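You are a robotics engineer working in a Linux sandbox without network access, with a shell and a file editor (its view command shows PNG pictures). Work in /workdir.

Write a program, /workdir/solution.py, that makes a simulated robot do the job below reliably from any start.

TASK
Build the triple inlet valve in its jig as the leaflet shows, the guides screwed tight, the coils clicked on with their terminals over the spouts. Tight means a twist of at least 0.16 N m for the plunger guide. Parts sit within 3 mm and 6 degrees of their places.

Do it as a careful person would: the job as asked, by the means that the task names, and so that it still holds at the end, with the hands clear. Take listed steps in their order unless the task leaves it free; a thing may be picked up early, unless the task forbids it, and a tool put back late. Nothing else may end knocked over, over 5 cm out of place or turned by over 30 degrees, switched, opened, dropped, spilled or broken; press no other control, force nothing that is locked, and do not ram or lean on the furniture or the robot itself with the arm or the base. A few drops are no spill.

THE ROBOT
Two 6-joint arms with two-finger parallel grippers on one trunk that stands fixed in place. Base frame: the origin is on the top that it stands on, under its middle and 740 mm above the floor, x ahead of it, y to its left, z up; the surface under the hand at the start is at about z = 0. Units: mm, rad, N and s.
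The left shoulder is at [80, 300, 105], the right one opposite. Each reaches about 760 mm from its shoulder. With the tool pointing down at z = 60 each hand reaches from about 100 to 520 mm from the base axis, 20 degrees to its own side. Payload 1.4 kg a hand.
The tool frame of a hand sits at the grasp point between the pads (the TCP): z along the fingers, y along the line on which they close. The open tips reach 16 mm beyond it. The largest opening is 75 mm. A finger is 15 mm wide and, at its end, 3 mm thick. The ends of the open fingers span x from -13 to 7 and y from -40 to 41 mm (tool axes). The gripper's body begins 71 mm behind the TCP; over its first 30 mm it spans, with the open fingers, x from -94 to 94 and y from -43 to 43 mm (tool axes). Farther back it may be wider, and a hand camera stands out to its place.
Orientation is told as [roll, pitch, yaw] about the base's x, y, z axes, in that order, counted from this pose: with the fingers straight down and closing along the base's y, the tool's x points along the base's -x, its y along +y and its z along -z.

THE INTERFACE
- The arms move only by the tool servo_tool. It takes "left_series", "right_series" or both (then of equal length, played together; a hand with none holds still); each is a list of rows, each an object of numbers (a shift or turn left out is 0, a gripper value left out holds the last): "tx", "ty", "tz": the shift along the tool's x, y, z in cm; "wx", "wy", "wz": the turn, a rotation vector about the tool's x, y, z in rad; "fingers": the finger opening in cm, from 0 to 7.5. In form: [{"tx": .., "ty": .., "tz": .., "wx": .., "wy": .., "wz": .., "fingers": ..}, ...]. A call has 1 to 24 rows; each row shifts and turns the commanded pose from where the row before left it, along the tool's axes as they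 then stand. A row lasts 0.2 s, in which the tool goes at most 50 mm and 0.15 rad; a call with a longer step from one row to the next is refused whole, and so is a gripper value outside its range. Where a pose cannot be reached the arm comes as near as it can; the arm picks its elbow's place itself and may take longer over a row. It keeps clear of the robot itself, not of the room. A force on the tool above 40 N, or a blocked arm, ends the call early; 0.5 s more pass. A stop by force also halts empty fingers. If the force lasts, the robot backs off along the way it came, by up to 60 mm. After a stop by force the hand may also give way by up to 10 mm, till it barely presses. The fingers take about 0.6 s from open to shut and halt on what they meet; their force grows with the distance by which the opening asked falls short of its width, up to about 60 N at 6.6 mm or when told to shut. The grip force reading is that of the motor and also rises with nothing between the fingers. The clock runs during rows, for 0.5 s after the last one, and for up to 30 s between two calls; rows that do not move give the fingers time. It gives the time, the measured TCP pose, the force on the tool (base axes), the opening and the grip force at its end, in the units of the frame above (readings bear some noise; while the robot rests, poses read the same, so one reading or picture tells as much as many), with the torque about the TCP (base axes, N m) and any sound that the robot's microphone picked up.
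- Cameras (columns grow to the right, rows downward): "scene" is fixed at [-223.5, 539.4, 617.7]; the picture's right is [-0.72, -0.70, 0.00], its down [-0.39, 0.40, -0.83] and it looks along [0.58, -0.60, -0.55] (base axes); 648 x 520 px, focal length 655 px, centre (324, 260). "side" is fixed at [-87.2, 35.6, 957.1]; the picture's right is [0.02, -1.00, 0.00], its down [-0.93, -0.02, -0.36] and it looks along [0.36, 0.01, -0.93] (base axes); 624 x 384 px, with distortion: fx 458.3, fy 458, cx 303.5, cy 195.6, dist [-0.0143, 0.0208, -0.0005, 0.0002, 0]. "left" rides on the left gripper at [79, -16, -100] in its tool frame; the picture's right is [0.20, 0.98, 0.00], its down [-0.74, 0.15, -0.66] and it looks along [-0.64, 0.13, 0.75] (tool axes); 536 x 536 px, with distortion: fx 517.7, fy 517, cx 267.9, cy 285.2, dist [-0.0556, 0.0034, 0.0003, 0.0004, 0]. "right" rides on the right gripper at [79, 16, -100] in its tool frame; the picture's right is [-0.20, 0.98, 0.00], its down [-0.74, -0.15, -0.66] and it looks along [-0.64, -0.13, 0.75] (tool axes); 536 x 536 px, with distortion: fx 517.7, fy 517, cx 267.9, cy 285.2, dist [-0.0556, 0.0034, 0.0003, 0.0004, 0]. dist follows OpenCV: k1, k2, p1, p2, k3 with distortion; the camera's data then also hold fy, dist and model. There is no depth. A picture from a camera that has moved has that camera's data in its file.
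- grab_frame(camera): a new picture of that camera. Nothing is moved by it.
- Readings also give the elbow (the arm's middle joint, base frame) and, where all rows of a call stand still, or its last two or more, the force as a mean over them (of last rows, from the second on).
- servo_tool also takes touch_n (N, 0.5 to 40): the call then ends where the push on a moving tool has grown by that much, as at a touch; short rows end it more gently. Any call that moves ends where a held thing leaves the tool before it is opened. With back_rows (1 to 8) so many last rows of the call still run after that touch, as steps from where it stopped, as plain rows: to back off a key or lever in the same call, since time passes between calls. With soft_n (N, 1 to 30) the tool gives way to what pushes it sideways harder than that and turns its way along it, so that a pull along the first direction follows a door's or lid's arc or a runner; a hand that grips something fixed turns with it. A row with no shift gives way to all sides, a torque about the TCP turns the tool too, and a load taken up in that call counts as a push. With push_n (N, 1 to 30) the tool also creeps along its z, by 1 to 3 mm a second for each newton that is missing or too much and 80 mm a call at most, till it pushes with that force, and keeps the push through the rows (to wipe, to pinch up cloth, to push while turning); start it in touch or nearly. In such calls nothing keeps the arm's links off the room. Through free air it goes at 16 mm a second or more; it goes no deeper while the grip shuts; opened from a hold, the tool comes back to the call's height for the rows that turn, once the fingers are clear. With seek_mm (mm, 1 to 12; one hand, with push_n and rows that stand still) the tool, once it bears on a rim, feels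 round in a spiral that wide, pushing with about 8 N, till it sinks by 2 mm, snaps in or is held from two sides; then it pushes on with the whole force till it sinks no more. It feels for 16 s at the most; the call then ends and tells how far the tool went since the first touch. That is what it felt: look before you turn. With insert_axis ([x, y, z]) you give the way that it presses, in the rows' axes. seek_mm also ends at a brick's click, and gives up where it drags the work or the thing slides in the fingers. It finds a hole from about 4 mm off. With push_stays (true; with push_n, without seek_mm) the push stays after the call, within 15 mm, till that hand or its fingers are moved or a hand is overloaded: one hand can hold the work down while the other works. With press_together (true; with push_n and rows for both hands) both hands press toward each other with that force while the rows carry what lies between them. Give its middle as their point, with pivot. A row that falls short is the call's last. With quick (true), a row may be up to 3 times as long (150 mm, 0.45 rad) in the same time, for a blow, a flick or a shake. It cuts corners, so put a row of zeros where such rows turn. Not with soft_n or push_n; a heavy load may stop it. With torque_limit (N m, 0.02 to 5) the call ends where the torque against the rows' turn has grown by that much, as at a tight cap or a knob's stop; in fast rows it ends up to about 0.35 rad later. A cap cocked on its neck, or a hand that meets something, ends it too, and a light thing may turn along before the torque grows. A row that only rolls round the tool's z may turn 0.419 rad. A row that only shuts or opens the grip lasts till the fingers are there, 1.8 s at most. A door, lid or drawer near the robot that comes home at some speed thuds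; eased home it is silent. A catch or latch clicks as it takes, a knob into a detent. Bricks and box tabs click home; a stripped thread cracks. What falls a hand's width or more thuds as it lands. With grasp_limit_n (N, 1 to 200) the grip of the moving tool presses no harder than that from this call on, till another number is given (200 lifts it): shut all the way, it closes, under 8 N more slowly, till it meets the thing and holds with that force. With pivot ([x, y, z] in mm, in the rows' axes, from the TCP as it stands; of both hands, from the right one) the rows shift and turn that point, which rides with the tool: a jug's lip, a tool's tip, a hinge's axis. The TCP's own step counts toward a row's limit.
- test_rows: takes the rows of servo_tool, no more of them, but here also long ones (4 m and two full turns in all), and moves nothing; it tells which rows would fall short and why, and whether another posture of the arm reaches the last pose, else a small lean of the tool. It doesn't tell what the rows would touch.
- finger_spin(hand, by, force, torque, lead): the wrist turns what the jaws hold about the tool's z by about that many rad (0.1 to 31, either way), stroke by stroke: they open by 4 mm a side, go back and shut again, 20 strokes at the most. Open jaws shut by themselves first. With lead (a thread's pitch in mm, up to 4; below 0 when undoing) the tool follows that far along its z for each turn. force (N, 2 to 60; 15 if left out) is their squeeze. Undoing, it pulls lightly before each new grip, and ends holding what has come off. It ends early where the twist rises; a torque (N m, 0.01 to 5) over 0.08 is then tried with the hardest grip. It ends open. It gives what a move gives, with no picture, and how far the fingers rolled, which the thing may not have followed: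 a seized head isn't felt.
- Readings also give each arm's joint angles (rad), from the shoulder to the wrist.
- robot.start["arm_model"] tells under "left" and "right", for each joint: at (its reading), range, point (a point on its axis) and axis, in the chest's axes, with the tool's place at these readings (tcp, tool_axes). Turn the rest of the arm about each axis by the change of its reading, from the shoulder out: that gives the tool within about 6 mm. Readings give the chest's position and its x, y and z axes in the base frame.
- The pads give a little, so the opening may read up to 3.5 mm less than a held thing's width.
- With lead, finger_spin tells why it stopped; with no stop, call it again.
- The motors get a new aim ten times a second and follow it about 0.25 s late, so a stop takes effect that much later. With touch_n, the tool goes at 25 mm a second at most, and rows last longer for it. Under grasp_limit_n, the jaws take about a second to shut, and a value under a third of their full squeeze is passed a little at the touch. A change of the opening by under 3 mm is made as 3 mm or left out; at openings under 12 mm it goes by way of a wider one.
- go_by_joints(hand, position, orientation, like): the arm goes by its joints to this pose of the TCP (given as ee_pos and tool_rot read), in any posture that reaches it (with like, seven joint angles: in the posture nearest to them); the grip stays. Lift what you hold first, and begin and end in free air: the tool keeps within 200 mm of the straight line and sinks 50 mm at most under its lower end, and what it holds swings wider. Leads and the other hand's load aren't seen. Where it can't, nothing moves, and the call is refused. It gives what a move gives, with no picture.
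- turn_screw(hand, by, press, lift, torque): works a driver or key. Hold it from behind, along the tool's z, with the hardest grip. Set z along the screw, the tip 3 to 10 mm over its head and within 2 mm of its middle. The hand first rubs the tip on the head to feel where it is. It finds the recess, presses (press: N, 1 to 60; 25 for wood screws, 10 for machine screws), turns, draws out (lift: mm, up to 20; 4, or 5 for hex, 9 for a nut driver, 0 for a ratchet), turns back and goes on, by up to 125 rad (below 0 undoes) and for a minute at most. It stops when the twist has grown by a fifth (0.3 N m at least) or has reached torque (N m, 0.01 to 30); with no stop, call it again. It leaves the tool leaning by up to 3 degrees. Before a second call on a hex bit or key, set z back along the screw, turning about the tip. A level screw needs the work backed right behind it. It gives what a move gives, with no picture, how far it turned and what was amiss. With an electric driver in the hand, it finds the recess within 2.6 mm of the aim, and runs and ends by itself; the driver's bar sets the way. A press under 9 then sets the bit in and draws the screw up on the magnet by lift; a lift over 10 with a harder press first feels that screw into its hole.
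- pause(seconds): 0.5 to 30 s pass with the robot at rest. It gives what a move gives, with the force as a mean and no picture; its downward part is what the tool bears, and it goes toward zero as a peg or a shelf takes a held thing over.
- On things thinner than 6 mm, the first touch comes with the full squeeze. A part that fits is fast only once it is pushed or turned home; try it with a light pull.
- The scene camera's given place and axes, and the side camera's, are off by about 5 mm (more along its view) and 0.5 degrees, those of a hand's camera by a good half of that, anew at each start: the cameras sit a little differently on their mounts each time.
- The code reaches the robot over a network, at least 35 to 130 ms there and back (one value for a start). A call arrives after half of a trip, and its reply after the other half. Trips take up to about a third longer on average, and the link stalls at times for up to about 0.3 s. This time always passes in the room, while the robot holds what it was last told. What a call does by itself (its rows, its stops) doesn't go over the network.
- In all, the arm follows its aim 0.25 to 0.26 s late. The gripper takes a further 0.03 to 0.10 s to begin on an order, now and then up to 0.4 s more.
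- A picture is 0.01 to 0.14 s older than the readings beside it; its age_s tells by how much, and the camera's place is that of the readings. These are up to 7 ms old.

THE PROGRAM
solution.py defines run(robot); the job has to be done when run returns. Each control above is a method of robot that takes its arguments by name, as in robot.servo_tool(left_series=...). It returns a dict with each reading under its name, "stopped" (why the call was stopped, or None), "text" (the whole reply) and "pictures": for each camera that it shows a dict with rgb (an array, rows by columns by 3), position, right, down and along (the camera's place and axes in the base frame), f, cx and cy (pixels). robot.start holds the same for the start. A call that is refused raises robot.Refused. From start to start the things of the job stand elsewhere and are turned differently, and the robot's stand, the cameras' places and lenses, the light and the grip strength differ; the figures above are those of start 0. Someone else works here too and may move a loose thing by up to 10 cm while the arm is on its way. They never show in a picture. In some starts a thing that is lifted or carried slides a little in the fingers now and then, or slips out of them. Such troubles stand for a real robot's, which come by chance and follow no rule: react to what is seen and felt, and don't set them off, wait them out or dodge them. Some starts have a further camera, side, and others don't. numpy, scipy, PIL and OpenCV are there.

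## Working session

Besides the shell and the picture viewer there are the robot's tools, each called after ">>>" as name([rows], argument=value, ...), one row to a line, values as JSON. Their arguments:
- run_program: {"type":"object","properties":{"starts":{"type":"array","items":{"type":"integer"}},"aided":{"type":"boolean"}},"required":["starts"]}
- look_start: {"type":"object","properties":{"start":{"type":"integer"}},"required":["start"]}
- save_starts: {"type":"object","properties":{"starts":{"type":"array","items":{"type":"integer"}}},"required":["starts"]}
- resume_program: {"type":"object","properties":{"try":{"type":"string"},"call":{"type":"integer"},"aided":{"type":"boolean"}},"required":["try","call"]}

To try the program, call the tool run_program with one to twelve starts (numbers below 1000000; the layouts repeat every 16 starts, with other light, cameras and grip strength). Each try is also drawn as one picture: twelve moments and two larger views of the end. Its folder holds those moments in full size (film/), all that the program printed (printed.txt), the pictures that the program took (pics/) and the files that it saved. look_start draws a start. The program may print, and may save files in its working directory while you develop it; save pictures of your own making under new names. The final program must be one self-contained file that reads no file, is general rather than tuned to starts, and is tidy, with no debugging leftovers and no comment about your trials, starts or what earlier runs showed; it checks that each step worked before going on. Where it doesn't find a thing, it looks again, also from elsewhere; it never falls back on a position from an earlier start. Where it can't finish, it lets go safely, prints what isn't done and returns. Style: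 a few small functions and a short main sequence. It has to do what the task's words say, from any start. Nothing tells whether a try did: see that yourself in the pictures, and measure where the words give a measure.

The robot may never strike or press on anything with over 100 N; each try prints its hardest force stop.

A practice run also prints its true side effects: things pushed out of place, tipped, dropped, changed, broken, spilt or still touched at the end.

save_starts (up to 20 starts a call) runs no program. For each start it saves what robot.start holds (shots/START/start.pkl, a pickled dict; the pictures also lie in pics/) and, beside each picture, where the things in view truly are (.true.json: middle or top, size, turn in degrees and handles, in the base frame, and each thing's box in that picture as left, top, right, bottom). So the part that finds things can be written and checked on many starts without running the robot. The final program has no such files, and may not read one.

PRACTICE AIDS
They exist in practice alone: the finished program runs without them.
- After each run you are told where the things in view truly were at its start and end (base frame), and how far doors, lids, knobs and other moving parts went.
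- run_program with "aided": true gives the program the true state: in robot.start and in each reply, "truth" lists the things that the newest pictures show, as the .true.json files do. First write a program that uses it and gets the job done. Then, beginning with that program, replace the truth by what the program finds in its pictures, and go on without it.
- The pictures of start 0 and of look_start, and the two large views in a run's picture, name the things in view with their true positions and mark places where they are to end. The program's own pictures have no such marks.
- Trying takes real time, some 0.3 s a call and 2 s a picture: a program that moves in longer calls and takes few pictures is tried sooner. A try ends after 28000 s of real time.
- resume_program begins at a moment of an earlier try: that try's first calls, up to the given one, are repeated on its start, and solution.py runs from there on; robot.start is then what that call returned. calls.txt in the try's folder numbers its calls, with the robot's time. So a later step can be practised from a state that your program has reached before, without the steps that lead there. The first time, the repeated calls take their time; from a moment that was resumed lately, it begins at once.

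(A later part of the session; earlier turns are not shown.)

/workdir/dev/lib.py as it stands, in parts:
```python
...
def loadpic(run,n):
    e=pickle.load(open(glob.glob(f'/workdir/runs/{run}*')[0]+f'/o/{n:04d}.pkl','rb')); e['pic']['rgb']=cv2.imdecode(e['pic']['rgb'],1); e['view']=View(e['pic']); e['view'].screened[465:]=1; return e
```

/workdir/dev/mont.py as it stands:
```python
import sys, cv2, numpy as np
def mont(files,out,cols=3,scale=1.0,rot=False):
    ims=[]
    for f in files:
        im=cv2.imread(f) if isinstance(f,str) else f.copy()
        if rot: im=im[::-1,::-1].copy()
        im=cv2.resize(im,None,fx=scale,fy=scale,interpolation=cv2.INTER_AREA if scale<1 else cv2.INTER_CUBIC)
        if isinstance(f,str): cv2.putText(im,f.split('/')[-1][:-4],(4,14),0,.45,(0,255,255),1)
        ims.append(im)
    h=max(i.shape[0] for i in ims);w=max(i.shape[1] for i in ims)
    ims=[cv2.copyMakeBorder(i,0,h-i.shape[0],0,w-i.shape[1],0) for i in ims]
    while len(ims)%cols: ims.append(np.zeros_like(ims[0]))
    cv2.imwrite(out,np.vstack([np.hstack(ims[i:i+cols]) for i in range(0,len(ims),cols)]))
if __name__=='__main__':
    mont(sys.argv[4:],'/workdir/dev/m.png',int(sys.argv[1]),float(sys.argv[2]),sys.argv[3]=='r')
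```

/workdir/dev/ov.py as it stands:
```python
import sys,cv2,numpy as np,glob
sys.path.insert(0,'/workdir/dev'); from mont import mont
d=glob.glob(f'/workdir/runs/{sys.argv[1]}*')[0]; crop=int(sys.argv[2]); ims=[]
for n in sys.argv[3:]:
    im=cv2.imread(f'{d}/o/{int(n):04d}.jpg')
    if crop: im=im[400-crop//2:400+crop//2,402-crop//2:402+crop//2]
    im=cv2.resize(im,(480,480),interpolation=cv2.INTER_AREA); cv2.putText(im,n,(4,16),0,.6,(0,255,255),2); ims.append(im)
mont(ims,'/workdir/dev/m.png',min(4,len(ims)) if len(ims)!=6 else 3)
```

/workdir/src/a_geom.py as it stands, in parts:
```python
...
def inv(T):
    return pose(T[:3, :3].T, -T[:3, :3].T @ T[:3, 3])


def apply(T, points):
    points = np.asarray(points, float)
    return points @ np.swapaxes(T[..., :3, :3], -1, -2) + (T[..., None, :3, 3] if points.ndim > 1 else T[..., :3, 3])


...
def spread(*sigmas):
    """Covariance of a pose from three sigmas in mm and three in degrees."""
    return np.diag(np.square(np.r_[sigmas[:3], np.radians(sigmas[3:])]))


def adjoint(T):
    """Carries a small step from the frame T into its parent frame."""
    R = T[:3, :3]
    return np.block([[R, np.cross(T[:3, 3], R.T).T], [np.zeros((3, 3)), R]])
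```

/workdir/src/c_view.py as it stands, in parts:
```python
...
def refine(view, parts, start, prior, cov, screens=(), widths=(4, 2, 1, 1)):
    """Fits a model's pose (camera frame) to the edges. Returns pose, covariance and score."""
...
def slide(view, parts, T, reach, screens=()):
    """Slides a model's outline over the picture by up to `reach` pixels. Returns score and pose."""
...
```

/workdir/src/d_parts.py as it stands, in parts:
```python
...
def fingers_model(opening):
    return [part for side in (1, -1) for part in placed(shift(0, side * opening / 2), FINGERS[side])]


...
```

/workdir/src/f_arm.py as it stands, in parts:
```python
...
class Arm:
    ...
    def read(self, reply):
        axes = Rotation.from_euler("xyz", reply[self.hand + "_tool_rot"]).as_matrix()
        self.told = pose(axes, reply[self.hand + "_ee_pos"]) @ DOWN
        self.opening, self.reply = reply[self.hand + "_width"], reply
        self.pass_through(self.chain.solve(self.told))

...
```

>>> run_program(starts=[120,136,152,168,96,112,65,105,94,98])

```text
start 120: the program ran to its end; ended at 576 s after 490 calls; force stops 0; side effects: none; picture: runs/037_start120/film.png
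truly, at the start (base frame, mm): valve body middle [30.0, 473.0, 17.0], turned 152.0 degrees; diaphragm middle [316.0, 237.0, 10.0], turned 172.0 degrees; plunger middle [175.0, 35.0, 20.0], turned -90.0 degrees; diaphragm middle [5.0, 228.0, 10.0], turned 106.0 degrees; diaphragm middle [302.0, 300.0, 10.0], turned 43.0 degrees; plunger middle [255.0, 35.0, 20.0], turned -90.0 degrees; plunger guide middle [457.0, -153.0, 14.0], turned -46.0 degrees; coil middle [113.0, -3.0, 12.0], turned -141.0 degrees; plunger guide middle [370.0, -190.0, 14.0], turned -49.0 degrees; coil middle [321.0, -31.0, 12.0], turned -39.0 degrees; plunger guide middle [134.0, -115.0, 14.0], turned -140.0 degrees; coil middle [316.0, 150.0, 12.0], turned 24.0 degrees; leaflet middle [466.0, 283.0, 133.0], turned -91.0 degrees
truly, at the end (base frame, mm): valve body middle [203.0, 200.0, 25.0], turned -90.0 degrees; diaphragm middle [205.0, 146.0, 44.0], turned -155.0 degrees; plunger middle [175.0, 35.0, 20.0], turned -90.0 degrees; diaphragm middle [5.0, 228.0, 10.0], turned 106.0 degrees; diaphragm middle [204.0, 200.0, 44.0], turned -51.0 degrees; plunger middle [255.0, 35.0, 20.0], turned -90.0 degrees; plunger guide middle [457.0, -153.0, 14.0], turned -46.0 degrees; coil middle [113.0, -3.0, 12.0], turned -141.0 degrees; plunger guide middle [370.0, -190.0, 14.0], turned -49.0 degrees; coil middle [321.0, -31.0, 12.0], turned -39.0 degrees; plunger guide middle [134.0, -115.0, 14.0], turned -140.0 degrees; coil middle [316.0, 150.0, 12.0], turned 24.0 degrees; leaflet middle [466.0, 283.0, 133.0], turned -91.0 degrees
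Stopped, as there is no free way for the arm. Not done: put in the left diaphragm; put in the right plunger; put in the middle plunger; put in the left plunger; set on the right guide; screw the right guide tight; set on the middle guide; screw the middle guide tight; set on the left guide; screw the left guide tight; click on the right coil; click on the middle coil; click on the left coil

start 136: the program ran to its end; ended at 1223 s after 908 calls; force stops 0; side effects: none; picture: runs/037_start136/film.png
truly, at the start (base frame, mm): valve body middle [30.0, 473.0, 17.0], turned 152.0 degrees; diaphragm middle [316.0, 237.0, 10.0], turned 172.0 degrees; plunger middle [175.0, 35.0, 20.0], turned -90.0 degrees; diaphragm middle [5.0, 228.0, 10.0], turned 106.0 degrees; plunger middle [215.0, 35.0, 20.0], turned -90.0 degrees; diaphragm middle [302.0, 300.0, 10.0], turned 43.0 degrees; plunger middle [255.0, 35.0, 20.0], turned -90.0 degrees; plunger guide middle [457.0, -153.0, 14.0], turned -46.0 degrees; coil middle [113.0, -3.0, 12.0], turned -141.0 degrees; plunger guide middle [370.0, -190.0, 14.0], turned -49.0 degrees; coil middle [321.0, -31.0, 12.0], turned -39.0 degrees; plunger guide middle [134.0, -115.0, 14.0], turned -140.0 degrees; coil middle [316.0, 150.0, 12.0], turned 24.0 degrees; leaflet middle [466.0, 283.0, 133.0], turned -91.0 degrees
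truly, at the end (base frame, mm): valve body middle [316.0, 223.0, 27.0], turned -54.0 degrees; diaphragm middle [228.0, 72.0, 10.0], turned 66.0 degrees; plunger middle [175.0, 35.0, 20.0], turned -90.0 degrees; diaphragm middle [5.0, 228.0, 10.0], turned 106.0 degrees; plunger middle [215.0, 35.0, 20.0], turned -90.0 degrees; diaphragm middle [205.0, 142.0, 18.0], turned 94.0 degrees; plunger middle [255.0, 35.0, 20.0], turned -90.0 degrees; plunger guide middle [457.0, -153.0, 14.0], turned -46.0 degrees; coil middle [113.0, -3.0, 12.0], turned -141.0 degrees; plunger guide middle [370.0, -190.0, 14.0], turned -49.0 degrees; coil middle [321.0, -31.0, 12.0], turned -39.0 degrees; plunger guide middle [134.0, -115.0, 14.0], turned -140.0 degrees; coil middle [316.0, 150.0, 12.0], turned 24.0 degrees; leaflet middle [466.0, 283.0, 133.0], turned -91.0 degrees
Stopped, as there is no free way for the arm. Not done: put in the middle diaphragm; put in the left diaphragm; put in the right plunger; put in the middle plunger; put in the left plunger; set on the right guide; screw the right guide tight; set on the middle guide; screw the middle guide tight; set on the left guide; screw the left guide tight; click on the right coil; click on the middle coil; click on the left coil

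start 152: the program ran to its end; ended at 1822 s after 1136 calls; force stops 0; side effects: none; picture: runs/037_start152/film.png
truly, at the start (base frame, mm): valve body middle [30.0, 473.0, 17.0], turned 152.0 degrees; diaphragm middle [316.0, 237.0, 10.0], turned 172.0 degrees; diaphragm middle [5.0, 228.0, 10.0], turned 106.0 degrees; diaphragm middle [302.0, 300.0, 10.0], turned 43.0 degrees; plunger guide middle [457.0, -153.0, 14.0], turned -46.0 degrees; coil middle [113.0, -3.0, 12.0], turned -141.0 degrees; plunger guide middle [370.0, -190.0, 14.0], turned -49.0 degrees; coil middle [321.0, -31.0, 12.0], turned -39.0 degrees; plunger guide middle [134.0, -115.0, 14.0], turned -140.0 degrees; coil middle [316.0, 150.0, 12.0], turned 24.0 degrees; leaflet middle [466.0, 283.0, 133.0], turned -91.0 degrees
truly, at the end (base frame, mm): valve body middle [203.0, 200.0, 25.0], turned -90.0 degrees; diaphragm middle [204.0, 200.0, 44.0], turned 58.0 degrees; diaphragm middle [205.0, 255.0, 44.0], turned -144.0 degrees; diaphragm middle [204.0, 145.0, 44.0], turned 68.0 degrees; plunger guide middle [205.0, 255.0, 60.0], turned -151.0 degrees; coil middle [198.0, 145.0, 71.0], turned -91.0 degrees; plunger guide middle [204.0, 145.0, 60.0], turned -116.0 degrees; coil middle [198.0, 255.0, 71.0], turned -90.0 degrees; plunger guide middle [204.0, 200.0, 60.0], turned -33.0 degrees; coil middle [198.0, 200.0, 71.0], turned -90.0 degrees; leaflet middle [466.0, 283.0, 133.0], turned -91.0 degrees

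start 168: the program ran to its end; ended at 585 s after 537 calls; force stops 0; side effects: none; picture: runs/037_start168/film.png
truly, at the start (base frame, mm): valve body middle [30.0, 473.0, 17.0], turned 152.0 degrees; diaphragm middle [316.0, 237.0, 10.0], turned 172.0 degrees; plunger middle [175.0, 35.0, 20.0], turned -90.0 degrees; diaphragm middle [5.0, 228.0, 10.0], turned 106.0 degrees; plunger middle [215.0, 35.0, 20.0], turned -90.0 degrees; diaphragm middle [302.0, 300.0, 10.0], turned 43.0 degrees; plunger middle [255.0, 35.0, 20.0], turned -90.0 degrees; plunger guide middle [457.0, -153.0, 14.0], turned -46.0 degrees; coil middle [113.0, -3.0, 12.0], turned -141.0 degrees; plunger guide middle [370.0, -190.0, 14.0], turned -49.0 degrees; coil middle [321.0, -31.0, 12.0], turned -39.0 degrees; plunger guide middle [134.0, -115.0, 14.0], turned -140.0 degrees; coil middle [316.0, 150.0, 12.0], turned 24.0 degrees; leaflet middle [466.0, 283.0, 133.0], turned -91.0 degrees
truly, at the end (base frame, mm): valve body middle [203.0, 201.0, 25.0], turned -90.0 degrees; diaphragm middle [203.0, 201.0, 44.0], turned -141.0 degrees; plunger middle [175.0, 35.0, 20.0], turned -90.0 degrees; diaphragm middle [5.0, 228.0, 10.0], turned 106.0 degrees; plunger middle [215.0, 35.0, 20.0], turned -90.0 degrees; diaphragm middle [204.0, 146.0, 44.0], turned 68.0 degrees; plunger middle [255.0, 35.0, 20.0], turned -90.0 degrees; plunger guide middle [457.0, -153.0, 14.0], turned -46.0 degrees; coil middle [113.0, -3.0, 12.0], turned -141.0 degrees; plunger guide middle [370.0, -190.0, 14.0], turned -49.0 degrees; coil middle [321.0, -31.0, 12.0], turned -39.0 degrees; plunger guide middle [134.0, -115.0, 14.0], turned -140.0 degrees; coil middle [316.0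, 150.0, 12.0], turned 24.0 degrees; leaflet middle [466.0, 283.0, 133.0], turned -91.0 degrees
Stopped, as there is no free way for the arm. Not done: put in the left diaphragm; put in the right plunger; put in the middle plunger; put in the left plunger; set on the right guide; screw the right guide tight; set on the middle guide; screw the middle guide tight; set on the left guide; screw the left guide tight; click on the right coil; click on the middle coil; click on the left coil

start 96: the program ran to its end; ended at 1590 s after 790 calls; force stops 0; side effects: none; picture: runs/037_start96/film.png
truly, at the start (base frame, mm): valve body middle [411.0, 148.0, 17.0], turned 88.0 degrees; diaphragm middle [306.0, 261.0, 10.0], turned 57.0 degrees; diaphragm middle [341.0, 316.0, 10.0], turned 179.0 degrees; diaphragm middle [85.0, -32.0, 10.0], turned 27.0 degrees; plunger guide middle [2.0, -111.0, 14.0], turned 14.0 degrees; coil middle [375.0, -294.0, 12.0], turned 89.0 degrees; plunger guide middle [343.0, 16.0, 14.0], turned -43.0 degrees; coil middle [105.0, -134.0, 12.0], turned -143.0 degrees; plunger guide middle [148.0, -72.0, 14.0], turned -95.0 degrees; coil middle [253.0, -328.0, 12.0], turned 144.0 degrees; leaflet middle [601.0, -79.0, 133.0], turned -91.0 degrees
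truly, at the end (base frame, mm): valve body middle [254.0, -49.0, 25.0], turned -90.0 degrees; diaphragm middle [255.0, 6.0, 44.0], turned 28.0 degrees; diaphragm middle [255.0, -104.0, 44.0], turned 119.0 degrees; diaphragm middle [254.0, -49.0, 44.0], turned -3.0 degrees; plunger guide middle [255.0, -49.0, 60.0], turned -128.0 degrees; coil middle [248.0, -104.0, 71.0], turned -90.0 degrees; plunger guide middle [255.0, 6.0, 60.0], turned -157.0 degrees; coil middle [248.0, 6.0, 71.0], turned -90.0 degrees; plunger guide middle [255.0, -104.0, 60.0], turned -68.0 degrees; coil middle [248.0, -49.0, 71.0], turned -91.0 degrees

start 112: the program ran to its end; ended at 1508 s after 769 calls; force stops 0; side effects: none; picture: runs/037_start112/film.png
truly, at the start (base frame, mm): valve body middle [411.0, 148.0, 17.0], turned 88.0 degrees; diaphragm middle [306.0, 261.0, 10.0], turned 57.0 degrees; plunger middle [225.0, -215.0, 20.0], turned -90.0 degrees; diaphragm middle [341.0, 316.0, 10.0], turned 179.0 degrees; plunger middle [265.0, -215.0, 20.0], turned -90.0 degrees; diaphragm middle [85.0, -32.0, 10.0], turned 27.0 degrees; plunger middle [305.0, -215.0, 20.0], turned -90.0 degrees; plunger guide middle [2.0, -111.0, 14.0], turned 14.0 degrees; coil middle [375.0, -294.0, 12.0], turned 89.0 degrees; plunger guide middle [343.0, 16.0, 14.0], turned -43.0 degrees; coil middle [105.0, -134.0, 12.0], turned -143.0 degrees; plunger guide middle [148.0, -72.0, 14.0], turned -95.0 degrees; coil middle [253.0, -328.0, 12.0], turned 144.0 degrees; leaflet middle [601.0, -79.0, 133.0], turned -91.0 degrees
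truly, at the end (base frame, mm): valve body middle [253.0, -51.0, 25.0], turned -90.0 degrees; diaphragm middle [255.0, -51.0, 44.0], turned 94.0 degrees; diaphragm middle [255.0, -105.0, 44.0], turned 111.0 degrees; diaphragm middle [255.0, 4.0, 44.0], turned -22.0 degrees; plunger guide middle [255.0, -51.0, 60.0], turned -180.0 degrees; coil middle [248.0, -51.0, 71.0], turned -90.0 degrees; plunger guide middle [255.0, 4.0, 60.0], turned -161.0 degrees; coil middle [248.0, -106.0, 71.0], turned -90.0 degrees; plunger guide middle [255.0, -106.0, 60.0], turned -79.0 degrees; coil middle [248.0, 4.0, 71.0], turned -90.0 degrees

start 65: the program ran to its end; ended at 1536 s after 778 calls; force stops 0; side effects: none; picture: runs/037_start65/film.png
truly, at the start (base frame, mm): valve body middle [213.0, 341.0, 17.0], turned 176.0 degrees; diaphragm middle [160.0, 54.0, 10.0], turned 157.0 degrees; plunger middle [225.0, -115.0, 20.0], turned -90.0 degrees; diaphragm middle [161.0, 191.0, 10.0], turned 148.0 degrees; plunger middle [265.0, -115.0, 20.0], turned -90.0 degrees; diaphragm middle [346.0, 209.0, 10.0], turned 108.0 degrees; plunger middle [305.0, -115.0, 20.0], turned -90.0 degrees; plunger guide middle [253.0, -305.0, 14.0], turned 159.0 degrees; coil middle [424.0, -236.0, 12.0], turned 140.0 degrees; plunger guide middle [358.0, -185.0, 14.0], turned -86.0 degrees; coil middle [380.0, -74.0, 12.0], turned -40.0 degrees; plunger guide middle [409.0, 20.0, 14.0], turned 10.0 degrees; coil middle [58.0, -123.0, 12.0], turned 149.0 degrees; leaflet middle [569.0, 158.0, 133.0], turned -82.0 degrees
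truly, at the end (base frame, mm): valve body middle [253.0, 50.0, 25.0], turned -90.0 degrees; diaphragm middle [253.0, -5.0, 44.0], turned 139.0 degrees; diaphragm middle [255.0, 106.0, 44.0], turned 123.0 degrees; diaphragm middle [254.0, 50.0, 44.0], turned 80.0 degrees; plunger guide middle [254.0, -5.0, 60.0], turned 139.0 degrees; coil middle [247.0, 105.0, 71.0], turned -90.0 degrees; plunger guide middle [254.0, 105.0, 60.0], turned 178.0 degrees; coil middle [247.0, -5.0, 71.0], turned -90.0 degrees; plunger guide middle [254.0, 50.0, 60.0], turned 112.0 degrees; coil middle [247.0, 50.0, 71.0], turned -90.0 degrees

start 105: the program ran to its end; ended at 1567 s after 824 calls; force stops 1, the hardest at 40 N; side effects: none; picture: runs/037_start105/film.png
truly, at the start (base frame, mm): valve body middle [456.0, 186.0, 17.0], turned -20.0 degrees; diaphragm middle [199.0, 27.0, 10.0], turned -116.0 degrees; plunger middle [275.0, -165.0, 20.0], turned -90.0 degrees; diaphragm middle [383.0, -58.0, 10.0], turned 122.0 degrees; plunger middle [315.0, -165.0, 20.0], turned -90.0 degrees; diaphragm middle [418.0, 9.0, 10.0], turned -103.0 degrees; plunger middle [355.0, -165.0, 20.0], turned -90.0 degrees; plunger guide middle [262.0, -380.0, 14.0], turned -96.0 degrees; coil middle [76.0, -64.0, 12.0], turned -6.0 degrees; plunger guide middle [439.0, -102.0, 14.0], turned -127.0 degrees; coil middle [179.0, -197.0, 12.0], turned 88.0 degrees; plunger guide middle [377.0, -281.0, 14.0], turned 129.0 degrees; coil middle [465.0, -164.0, 12.0], turned 1.0 degrees; leaflet middle [646.0, -111.0, 133.0], turned -97.0 degrees
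truly, at the end (base frame, mm): valve body middle [304.0, 1.0, 25.0], turned -91.0 degrees; diaphragm middle [304.0, -54.0, 44.0], turned -133.0 degrees; diaphragm middle [305.0, 1.0, 44.0], turned 97.0 degrees; diaphragm middle [306.0, 56.0, 44.0], turned -114.0 degrees; plunger guide middle [304.0, -54.0, 60.0], turned -123.0 degrees; coil middle [299.0, 56.0, 71.0], turned -91.0 degrees; plunger guide middle [305.0, 1.0, 60.0], turned -45.0 degrees; coil middle [298.0, -54.0, 71.0], turned -91.0 degrees; plunger guide middle [306.0, 56.0, 60.0], turned -43.0 degrees; coil middle [298.0, 1.0, 71.0], turned -91.0 degrees

start 94: the program ran to its end; ended at 1968 s after 1036 calls; force stops 0; side effects: none; picture: runs/037_start94/film.png
truly, at the start (base frame, mm): valve body middle [188.0, 391.0, 17.0], turned 11.0 degrees; diaphragm middle [375.0, 394.0, 10.0], turned -174.0 degrees; plunger middle [275.0, 35.0, 20.0], turned -90.0 degrees; diaphragm middle [222.0, 554.0, 10.0], turned 121.0 degrees; plunger middle [315.0, 35.0, 20.0], turned -90.0 degrees; diaphragm middle [316.0, 553.0, 10.0], turned 73.0 degrees; plunger middle [355.0, 35.0, 20.0], turned -90.0 degrees; plunger guide middle [81.0, 95.0, 14.0], turned 116.0 degrees; coil middle [200.0, 124.0, 12.0], turned -126.0 degrees; plunger guide middle [178.0, -16.0, 14.0], turned 154.0 degrees; coil middle [456.0, -55.0, 12.0], turned -175.0 degrees; plunger guide middle [98.0, -29.0, 14.0], turned -41.0 degrees; coil middle [320.0, -142.0, 12.0], turned 77.0 degrees; leaflet middle [554.0, 214.0, 133.0], turned -91.0 degrees
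truly, at the end (base frame, mm): valve body middle [304.0, 201.0, 25.0], turned -90.0 degrees; diaphragm middle [304.0, 146.0, 44.0], turned 135.0 degrees; diaphragm middle [305.0, 200.0, 44.0], turned 53.0 degrees; diaphragm middle [305.0, 255.0, 44.0], turned 16.0 degrees; plunger guide middle [305.0, 146.0, 60.0], turned 119.0 degrees; coil middle [298.0, 146.0, 71.0], turned -91.0 degrees; plunger guide middle [305.0, 201.0, 60.0], turned -174.0 degrees; coil middle [299.0, 256.0, 71.0], turned -91.0 degrees; plunger guide middle [306.0, 256.0, 60.0], turned 5.0 degrees; coil middle [298.0, 201.0, 71.0], turned -90.0 degrees; leaflet middle [554.0, 214.0, 133.0], turned -91.0 degrees

start 98: the program ran to its end; ended at 1560 s after 779 calls; force stops 0; side effects: none; picture: runs/037_start98/film.png
truly, at the start (base frame, mm): valve body middle [423.0, 353.0, 17.0], turned -105.0 degrees; diaphragm middle [283.0, 233.0, 10.0], turned 108.0 degrees; plunger middle [225.0, -115.0, 20.0], turned -90.0 degrees; diaphragm middle [403.0, 176.0, 10.0], turned 159.0 degrees; plunger middle [265.0, -115.0, 20.0], turned -90.0 degrees; diaphragm middle [96.0, 35.0, 10.0], turned -30.0 degrees; plunger middle [305.0, -115.0, 20.0], turned -90.0 degrees; plunger guide middle [376.0, -94.0, 14.0], turned 155.0 degrees; coil middle [148.0, -60.0, 12.0], turned -132.0 degrees; plunger guide middle [182.0, 97.0, 14.0], turned 102.0 degrees; coil middle [36.0, -130.0, 12.0], turned -119.0 degrees; plunger guide middle [348.0, -340.0, 14.0], turned 142.0 degrees; coil middle [456.0, -48.0, 12.0], turned -155.0 degrees; leaflet middle [619.0, 65.0, 133.0], turned -91.0 degrees
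truly, at the end (base frame, mm): valve body middle [253.0, 50.0, 25.0], turned -90.0 degrees; diaphragm middle [254.0, -4.0, 44.0], turned 69.0 degrees; diaphragm middle [255.0, 105.0, 44.0], turned 128.0 degrees; diaphragm middle [255.0, 50.0, 44.0], turned 16.0 degrees; plunger guide middle [254.0, -5.0, 60.0], turned 32.0 degrees; coil middle [248.0, -5.0, 71.0], turned -89.0 degrees; plunger guide middle [255.0, 105.0, 60.0], turned -136.0 degrees; coil middle [248.0, 50.0, 71.0], turned -90.0 degrees; plunger guide middle [254.0, 50.0, 60.0], turned -46.0 degrees; coil middle [248.0, 105.0, 71.0], turned -91.0 degrees
```

```bash
cd /workdir; for s in 120 168 152; do echo == $s; awk '/STEP fit_diaphragm \(55/{f=1} /STEP fit_plunger/{f=0} f' runs/037_start$s/log.txt | grep -E "reach_for (l|r)|>> test" | sed -E 's/.*reach_for (left|right).*/\n\1/; s/.*row ([0-9]+): the arm would meet the (robot|other).*short by ([0-9]+).*/\2\1:\3/; s/.*every row.*/ok/; s/.*>> test.*/?/' | tr '\n' ' ' | sed -E 's/(left|right)/\n\1/g' | cut -c1-110 | head -9; done; echo; grep -E "STEP|TROUBLE in (reach|insert|close|confirm|set_down|pick)|>> servo" runs/037_start136/log.txt | uniq -f3 | cut -c1-200 | head -24;  grep -E "STEP|>> servo" runs/037_start105/log.txt | grep -B1 -i "force" | cut -c1-200
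```

```text
== 120
 
right robot13:5 robot12:12 ok robot11:5 ok robot13:4 ok robot14:6 ok robot15:3 robot13:6 ok robot12:14 robot12
left robot11:14 ok robot12:14 robot12:12 ok robot12:11 ok robot12:16 robot12:11 robot12:14 ok robot12:10 robot
right other6:69 other23:51 robot12:9 other22:44 other8:50 robot12:9 robot12:7 ok robot19:7 robot12:6  
right robot13:10 robot13:10 ok robot12:16 robot12:9 ok robot12:7 other11:8 robot12:16 ok robot13:10 robot13:5 
left robot12:10 ok robot12:13 ok robot12:10 ok robot12:11 ok  
right robot18:5 ok robot19:23 ok robot12:12 other23:43 robot19:23 other23:38 robot12:10 robot12:15 ok robot12:
right robot12:40 robot12:39 robot12:45 robot12:17 robot17:4 robot12:16 robot18:6 ok robot17:3 ok robot12:11 ok
right other9:10 other12:99 other12:7 robot12:13 other12:96 robot13:6 ok other7:4 other12:5 ok other6:9 other24
== 168
 
right robot12:9 robot14:4 robot14:5 robot14:6 robot12:23 robot12:15 robot12:14 robot12:18 robot14:3  
left robot12:18 ok robot12:9 ok robot12:8 ok robot12:7 robot12:10 robot12:10 robot12:10 robot12:6 robot12:9 ok
right robot12:14 robot12:20 robot12:13 other22:43 robot12:12 ok robot12:13 robot12:14 ok  
left robot12:10 ok robot12:11 ok robot12:12 robot12:8 ok robot12:11 ok robot12:12 ok robot12:10 ok robot12:10 
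right robot12:25 robot12:21 robot13:9 ok robot14:6 robot14:5 ok robot12:20 robot12:8 ok robot12:22 robot12:23 
left robot11:6 robot12:28 ok robot11:7 ok robot10:6 robot10:7 ok robot12:19 ok robot12:18 ok robot12:38 robot1
right other6:12 other24:18 robot12:13 robot13:10 robot12:6 robot11:18 ok robot12:7 robot12:16 other22:21 other
left robot11:4 ok robot11:10 ok robot12:21 robot12:17 ok robot12:15 ok robot12:14 robot12:14 robot12:15 robot1
== 152
 
right robot17:5 ok robot19:28 robot12:16 robot19:28 robot19:28 robot19:28 robot12:17 robot12:15 robot12:18 rob
right robot19:7 robot12:5 ok robot12:3 ok robot19:7  
left robot12:8 ok robot12:4 ok robot12:9 ok robot13:3 ok robot14:4 ok robot12:3 robot11:15 ok robot14:4 ok rob
right robot13:4 robot11:6 robot12:13 ok robot12:15 ok robot12:15 ok robot13:4 robot13:5 ok robot12:8 robot12:1
left robot12:10 ok robot12:9 ok robot12:3 ok robot12:9 ok robot5:5 ok robot12:12 robot12:10 robot12:9  
right other12:8 ok robot12:12 robot12:14 ok robot13:7 other8:117 other12:7 robot13:5 other12:97 other12:8 othe
right ok  
left ok robot12:4 ok robot12:4 ok robot12:5 ok robot15:6 ok robot15:7 ok robot16:4 ok robot12:18 ok robot12:7 

[  62    93s] STEP fit_body ()
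[ 137   226s] STEP fit_diaphragm (-55.0,)
[ 211   341s]  !! TROUBLE in insert : the diaphragm does not go into its place
[ 329   515s]  !! TROUBLE in insert : the diaphragm is no longer as it was gripped
[ 350   540s]      >> servo_tool {} stopped in row 4 (left hand): the held thing left the tool; the commanded pose is now the measured one stopped in row 4 (left hand): the held thing left the tool; t
[ 350   540s]   !! TROUBLE in pick : the hand could not go where it should
[ 411   645s]  !! TROUBLE in confirm : the diaphragm does not sit in its place
[ 476   767s]  !! TROUBLE in insert : the diaphragm does not go into its place
[ 509   887s]  !! TROUBLE in insert : the diaphragm is no longer as it was gripped
[ 563   962s] STEP fit_diaphragm (0.0,)
[ 583   967s]    !! TROUBLE in reach_for : there is no free way for the arm
[ 583   967s]   !! TROUBLE in pick : there is no free way for the arm
[ 594   981s]    !! TROUBLE in reach_for : there is no free way for the arm
[ 594   981s]   !! TROUBLE in pick : there is no free way for the arm
[ 609   992s]       >> servo_tool {} None right hand out of reach, approached as far as the arm can: row 1 (row 1: the arm would meet the robot's body; short by 22.0 mm and 0.035 rad)
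[ 610   992s]       >> servo_tool {} None right hand out of reach, approached as far as the arm can: row 1 (row 1: the arm would meet the robot's body; short by 18.0 mm and 0.035 rad)
[ 610   992s]    !! TROUBLE in reach_for : the hand could not go where it should
[ 610   992s]   !! TROUBLE in pick : the hand could not go where it should
[ 636   999s]    !! TROUBLE in reach_for : there is no free way for the arm
[ 636   999s]   !! TROUBLE in pick : there is no free way for the arm
[ 662  1007s]    !! TROUBLE in reach_for : there is no free way for the arm
[ 662  1007s]   !! TROUBLE in pick : there is no free way for the arm
[ 693  1026s]    !! TROUBLE in reach_for : there is no free way for the arm
[ 693  1026s]   !! TROUBLE in pick : there is no free way for the arm
[ 142   229s] STEP fit_diaphragm (0.0,)
[ 153   238s]       >> servo_tool {'grasp_limit_n': 3} stopped in row 4 (right hand): the force on the tool passed its limit at 40 N (the readings are from after the stop); the commanded pose is now t
```

```bash
cd /workdir && awk '/STEP fit_body/{f=1} /STEP fit_diaphragm \(0/{f=0} f' runs/037_start136/log.txt | grep -v -E "test_rows|see (rack|leaf)|CHECK" | awk -F'[][ ]+' '($2>=116 && $2<=186)' | grep -v -E "fingers|see jig" | cut -c1-125 | head -62
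```

```text
[ 120   204s]    see valve bod* ok s=0.56  (0.1 -0.0 -0.2 -0.0 0.1 0.1)
[ 121   206s]    glide [200. 203.  65.] err (-1.0 -0.5 -0.9 0.1 0.1 0.1) F [0.5, -0.2, 0.6]
[ 122   208s]    see valve bod* ok s=0.55  (0.0 0.0 -0.1 0.0 0.1 0.0)
[ 122   208s]     offset [-1.55 -0.49 15.09] yaw 0.1
[ 130   214s]    settle (-1.5 -0.5 0.6 0.1 0.2 0.1) -> (-0.1 0.1 0.8 0.0 0.3 -1.6) 8
[ 131   217s]    see valve bod* ok s=0.56  (0.0 -0.0 -0.1 -0.0 -0.0 -0.0)
[ 131   217s]     offset [ 0.24  0.17 15.19] yaw -1.5
[ 132   219s]    glide [200. 203.  58.] err (-0.7 -0.1 -1.1 -0.1 0.1 0.1) F [0.5, 0.5, -0.4]
[ 132   219s]     offset [-0.74 -0.15  7.93] yaw 0.1
[ 133   220s]    glide [200. 203.  50.] err (-0.3 -0.4 -0.5 -0.1 0.1 0.1) F [0.0, -0.4, 1.3]
[ 133   220s]     offset [-0.39 -0.5   0.48] yaw 0.1
[ 134   222s]    see valve bod* ok s=0.52  (0.0 0.0 0.0 0.0 -0.0 -0.0)
[ 134   222s]     offset [-0.59 -0.23  0.56] yaw 0.1
[ 134   222s] let_go left 28.5
[ 136   225s]    glide [199. 203.  78.] err (-1.1 0.8 -0.1 0.1 0.2 -0.0) F [0.7, 0.2, -1.4]
[ 136   225s] confirm left valve body@[201. 204.  25.]
[ 137   226s]    see valve bod ok s=0.64  (-0.7 -0.0 0.3 0.0 -0.0 -0.0)
[ 137   226s]     offset [-0.67 -0.18  0.02] yaw -0.0
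[ 137   226s] STEP fit_diaphragm (-55.0,)
[ 137   226s] find_parts
[ 137   227s] fetch diaphragm@[299. 305.  10.]
[ 137   227s]  pick left diaphragm@[299. 305.  10.]
[ 137   227s]   reach_for left diaphragm@[299. 305.  10.]
[ 141   232s]      see diaphragm ok s=0.70  (0.6 -0.4 1.0 -0.0 -0.1 0.0)
[ 142   233s]      glide [299. 305.  41.] err (0.3 0.9 1.2 0.2 -0.2 0.1) F [1.4, -1.4, 0.5]
[ 143   233s]      see diaphragm ok s=0.69  (0.6 0.8 0.3 0.0 -0.1 0.0)
[ 144   234s]      glide [299. 306.  27.] err (0.4 0.1 1.4 0.1 -0.2 0.0) F [0.5, -1.6, 1.6]
[ 144   234s]   close_on left diaphragm@[299. 305.  10.]
[ 145   235s]      see diaphragm ok s=0.63  (0.2 -0.4 0.4 -0.0 -0.1 -0.0)
[ 146   236s]      settle (0.3 0.3 1.4 0.1 -0.2 0.0) -> (-0.2 0.1 0.4 0.0 0.2 0.1) 1
[ 148   239s]     glide [299. 306.  56.] err (-0.4 0.1 0.4 0.0 0.0 0.0) F [1.1, -0.6, -2.7]
[ 149   240s]     see diaphragm* ok s=0.59 WIDE (-2.8 0.7 1.0 -0.3 1.5 -1.4)
[ 149   240s] insert left 8
[ 152   246s]    see diaphragm* ok s=0.53  (0.1 0.5 -0.8 0.0 -0.1 -0.5)
[ 152   247s]    see valve bod ok s=0.64  (0.2 0.0 -0.1 -0.0 -0.0 -0.0)
[ 153   248s]    glide [202. 147.  72.] err (0.2 -0.1 0.0 -0.1 0.0 -0.1) F [0.3, 0.5, 1.5]
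[ 154   250s]    see diaphragm* ok s=0.52  (-0.0 -0.0 -0.0 0.1 -0.1 -0.3)
[ 154   252s]    see valve bod ok s=0.61  (0.2 -0.1 -0.2 -0.0 -0.0 -0.1)
[ 154   252s]     offset [ 0.01 -0.01 12.12] yaw -0.3
[ 159   257s]    settle (0.0 -0.0 1.6 -0.2 0.0 -0.3) -> (0.1 0.3 -0.3 0.1 0.3 -0.3) 5
[ 160   258s]    see diaphragm* ok s=0.55  (0.1 0.3 -0.3 0.1 -0.1 -0.4)
[ 160   259s]    see valve bod ok s=0.58  (0.1 0.0 -0.1 -0.1 -0.1 0.1)
[ 160   259s]     offset [ 0.14  0.18 10.42] yaw -0.8
[ 161   261s]    glide [202. 147.  65.] err (-0.7 1.6 0.1 0.1 0.1 -0.5) F [1.8, -0.5, 0.8]
[ 161   261s]     offset [-0.74  1.64  5.11] yaw -0.5
[ 162   263s]    glide [202. 147.  60.] err (-1.1 1.4 2.1 0.1 0.1 0.1) F [-2.2, 1.2, 3.4]
[ 162   263s]     offset [-1.19  1.43  2.1 ] yaw 0.1
[ 163   264s]    glide [202. 147.  57.] err (-1.1 1.4 4.5 0.1 0.1 0.1) F [-0.2, -0.1, 4.9]
[ 163   264s]     offset [-1.2   1.43  1.99] yaw 0.1
[ 164   266s]    glide [202. 147.  55.] err (-1.1 1.3 6.8 0.1 0.1 0.1) F [0.3, 0.4, 7.1]
[ 164   266s]     offset [-1.15  1.38  1.79] yaw 0.1
[ 165   267s]    see diaphragm* ok s=0.46  (0.0 0.2 0.1 0.5 -0.3 0.2)
[ 165   267s]    see valve bod ok s=0.61  (0.5 0.1 -0.2 -0.0 -0.0 0.2)
[ 165   267s]     offset [-1.79  1.54  2.07] yaw 0.1
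[ 166   270s]    glide [200. 148.  76.] err (-0.3 0.1 -0.9 0.2 0.2 -0.0) F [-0.2, 0.3, -1.6]
[ 167   272s]    see diaphragm* ok s=0.56  (0.2 0.6 -0.9 -0.0 -0.1 -0.1)
[ 167   272s]    see valve bod ok s=0.59  (-0.3 0.6 0.0 -0.0 -0.0 -0.1)
[ 168   274s]    glide [202. 147.  72.] err (-0.1 -0.1 1.4 -0.1 -0.1 -0.0) F [-1.1, 0.4, 0.2]
[ 169   275s]    see diaphragm* ok s=0.54  (0.1 0.4 -0.7 -0.1 -0.0 -0.1)
[ 169   276s]    see valve bod ok s=0.59  (0.1 -0.0 -0.2 -0.0 -0.0 -0.0)
[ 169   276s]     offset [-0.25  0.11 13.4 ] yaw -0.1
[ 171   278s]    settle (-0.2 0.1 2.9 -0.1 0.1 -0.1) -> (0.2 -0.3 -0.0 0.2 0.4 -0.1) 2
```

```bash
cd /workdir && python3 dev/ov.py 037_start136 440 145 149 160 165 167 $(ls runs/037_start136/o | awk -F. '$1>=205&&$1<=212&&$2=="jpg"{print $1+0}' | tail -1) 329 $(ls runs/037_start136/o | awk -F. '$1>=340&&$1<=350&&$2=="jpg"{print $1+0}' | tail -1); grep -n "fingers 0" runs/037_start136/log.txt | head -3 | cut -c1-100; grep -E "^\[ 15[0-4]" runs/037_start105/log.txt | cut -c1-150 | head -12
```

```text
124:[ 111   186s]      fingers 0 -> 30.4 34.2 crept [ 0.05 -0.13 -0.2 ]
167:[ 147   237s]      fingers 0 -> 7.8 4.8 crept [ 0.18 -0.13  0.23]
300:[ 230   363s]      fingers 0 -> 7.0 7.6 crept [0.32 0.18 0.6 ]
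[ 150   236s]      see jig ok s=0.89  (-0.2 -0.3 -0.2 -0.1 0.1 0.0)
[ 150   236s]      see diaphragm ok s=0.71  (-0.6 -0.0 0.8 -0.0 -0.1 0.0)
[ 152   237s]      settle (-0.3 0.9 1.1 0.1 -0.0 0.0) -> (-0.3 0.7 0.4 0.1 -0.0 0.0) 2
[ 153   238s]       >> servo_tool {'grasp_limit_n': 3} stopped in row 4 (right hand): the force on the tool passed its limit at 40 N (the readings are
[ 153   238s]      fingers 0 -> 5.2 22.2 crept [2.79 1.27 4.49]
[ 154   239s]       >> servo_tool {} None stops so far: 1, the hardest at 40 N
[ 154   239s]      fingers 26.8 -> 27.0 0.1 crept [-0.31 -0.48 -0.71]
```

View /workdir/dev/m.png

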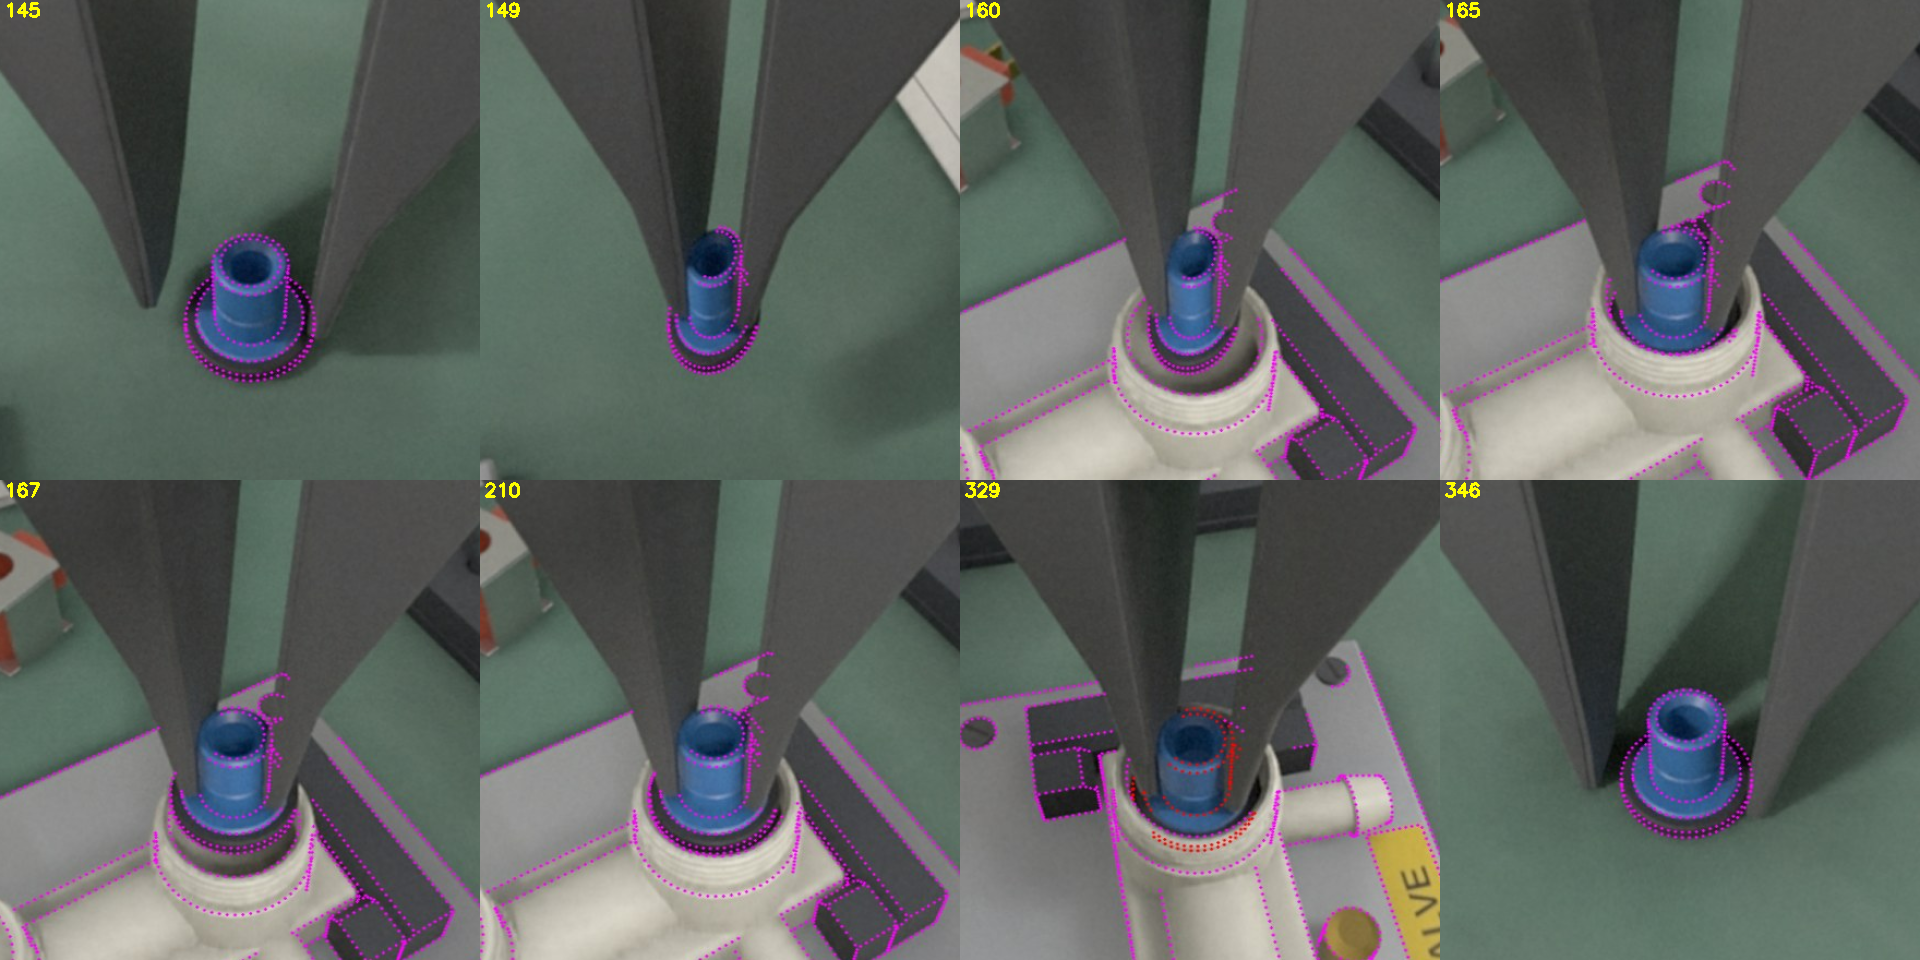

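```bash
cd /workdir && cat > dev/t21.py <<'E'
exec(open('/workdir/dev/lib.py').read())
import os
for d in sorted(glob.glob('/workdir/runs/03[57]_*')):
    run=os.path.basename(d); res={'left':[],'right':[]}
    for f in sorted(glob.glob(d+'/o/*.pkl'))[:14]:
        e=loadpic(run,int(f[-8:-4]))
        if e['opening']<70 or len(res[e['hand']])>=5: continue
        v,parts,M=e['view'],fingers_model(e['opening']),e['mount']; g=inv(M)
        fit,_,s=refine(v,parts,slide(v,parts,g,30)[1],g,adjoint(M)@spread(2.5,2.5,2.5,.4,.4,.4)@adjoint(M).T,widths=(5,4,3,2,1,1))
        s0=refine(v,parts,g,g,np.eye(6)*1e-12,widths=(1,))[2]
        res[e['hand']].append(np.r_[apply(M@fit,(0,0,12))-(0,0,12),s,s0])
    print(run[4:],*[f"| {h[0]} {np.median(r,0).round(2)} sd {np.std(r,0)[:3].round(1)}" for h,r in res.items() if r])
E
python3 dev/t21.py | tr -s ' '
```

```text
start104 | l [-0.09 0.01 0.19 0.82 0.81] sd [0.1 0. 0.1] | r [-0.06 0.01 -0.05 0.82 0.8 ] sd [0. 0. 0.]
start49 | l [-0.04 -0.02 0.03 0.87 0.86] sd [0. 0. 0.1] | r [-0.01 0.04 -0.08 0.85 0.83] sd [0. 0. 0.1]
start53 | l [-0.04 0.01 -0.02 0.85 0.84] sd [0. 0. 0.1] | r [-0.06 0.03 -0.02 0.83 0.81] sd [0. 0. 0.1]
start55 | l [-0.03 0. -0.01 0.89 0.88] sd [0. 0. 0.] | r [-0.01 -0.01 -0.02 0.89 0.88] sd [0. 0. 0.]
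start77 | l [ 0.01 -0.01 -0.13 0.85 0.84] sd [0. 0. 0.] | r [ 0.01 -0.02 -0.03 0.85 0.84] sd [0.1 0. 0.1]
start78 | l [-0.04 0.01 0.06 0.88 0.87] sd [0. 0. 0.] | r [-0.02 0.03 -0.03 0.84 0.83] sd [0.1 0. 0.1]
start79 | l [ 0.02 0.01 -0.06 0.85 0.84] sd [0. 0. 0.1] | r [ 0. 0.01 -0.06 0.87 0.86] sd [0. 0. 0.1]
start80 | l [ 0.02 -0.02 -0.12 0.87 0.86] sd [0. 0. 0.] | r [-0.04 -0.01 -0.02 0.85 0.84] sd [0. 0. 0.]
start82 | l [0.07 0.02 0.02 0.83 0.81] sd [0. 0. 0.1] | r [-0.03 -0.01 -0.07 0.86 0.86] sd [0. 0. 0.]
start83 | l [-0. 0. -0.05 0.86 0.86] sd [0. 0. 0.1] | r [-0.02 0. -0.07 0.87 0.87] sd [0. 0. 0.1]
start84 | l [-0. 0. -0. 0.82 0.81] sd [0.1 0. 0. ] | r [-0.01 -0.03 -0.01 0.83 0.82] sd [0. 0. 0.]
start89 | l [ 0.08 -0.07 -0.09 0.89 0.87] sd [0. 0. 0.] | r [-0.04 0.03 0.01 0.88 0.86] sd [0. 0. 0.1]
start105 | l [ 0. -0. -0.09 0.82 0.81] sd [0. 0. 0.] | r [-0.04 -0.01 -0.02 0.89 0.89] sd [0. 0. 0.]
start112 | l [-0. -0.01 -0.14 0.86 0.84] sd [0. 0. 0.] | r [-0.04 -0.02 -0.04 0.86 0.86] sd [0. 0. 0.]
start120 | l [-0.06 0.02 0.14 0.83 0.81] sd [0. 0. 0.] | r [ 0. 0. -0.07 0.85 0.84] sd [0. 0. 0.]
start136 | l [-4. 2.84 6.73 0.82 0.44] sd [0.1 0. 0.1] | r [ 0.02 0.03 -0.06 0.81 0.8 ] sd [0. 0. 0.1]
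start152 | l [-0.08 0.02 0.17 0.88 0.87] sd [0. 0. 0.1] | r [-0.03 0.01 -0.11 0.87 0.86] sd [0. 0. 0.1]
start168 | l [-0.06 -0.01 0.18 0.8 0.79] sd [0. 0. 0.1] | r [-0.1 0.04 0.03 0.78 0.76] sd [0. 0. 0.1]
start65 | l [0. 0.02 0.05 0.85 0.85] sd [0. 0. 0.1] | r [ 0.01 0.02 -0.08 0.89 0.88] sd [0. 0. 0.1]
start94 | l [-0.02 0.01 0.09 0.85 0.84] sd [0. 0. 0.] | r [-0.01 0.04 -0.11 0.88 0.85] sd [0. 0. 0.1]
start96 | l [-0.04 -0.04 -0.01 0.87 0.86] sd [0. 0. 0.] | r [-0.04 -0.02 0.03 0.86 0.85] sd [0. 0. 0.1]
start98 | l [-0.02 -0.02 -0.03 0.85 0.84] sd [0.1 0. 0.1] | r [-0.03 0.03 -0.12 0.83 0.81] sd [0.1 0. 0.2]
```

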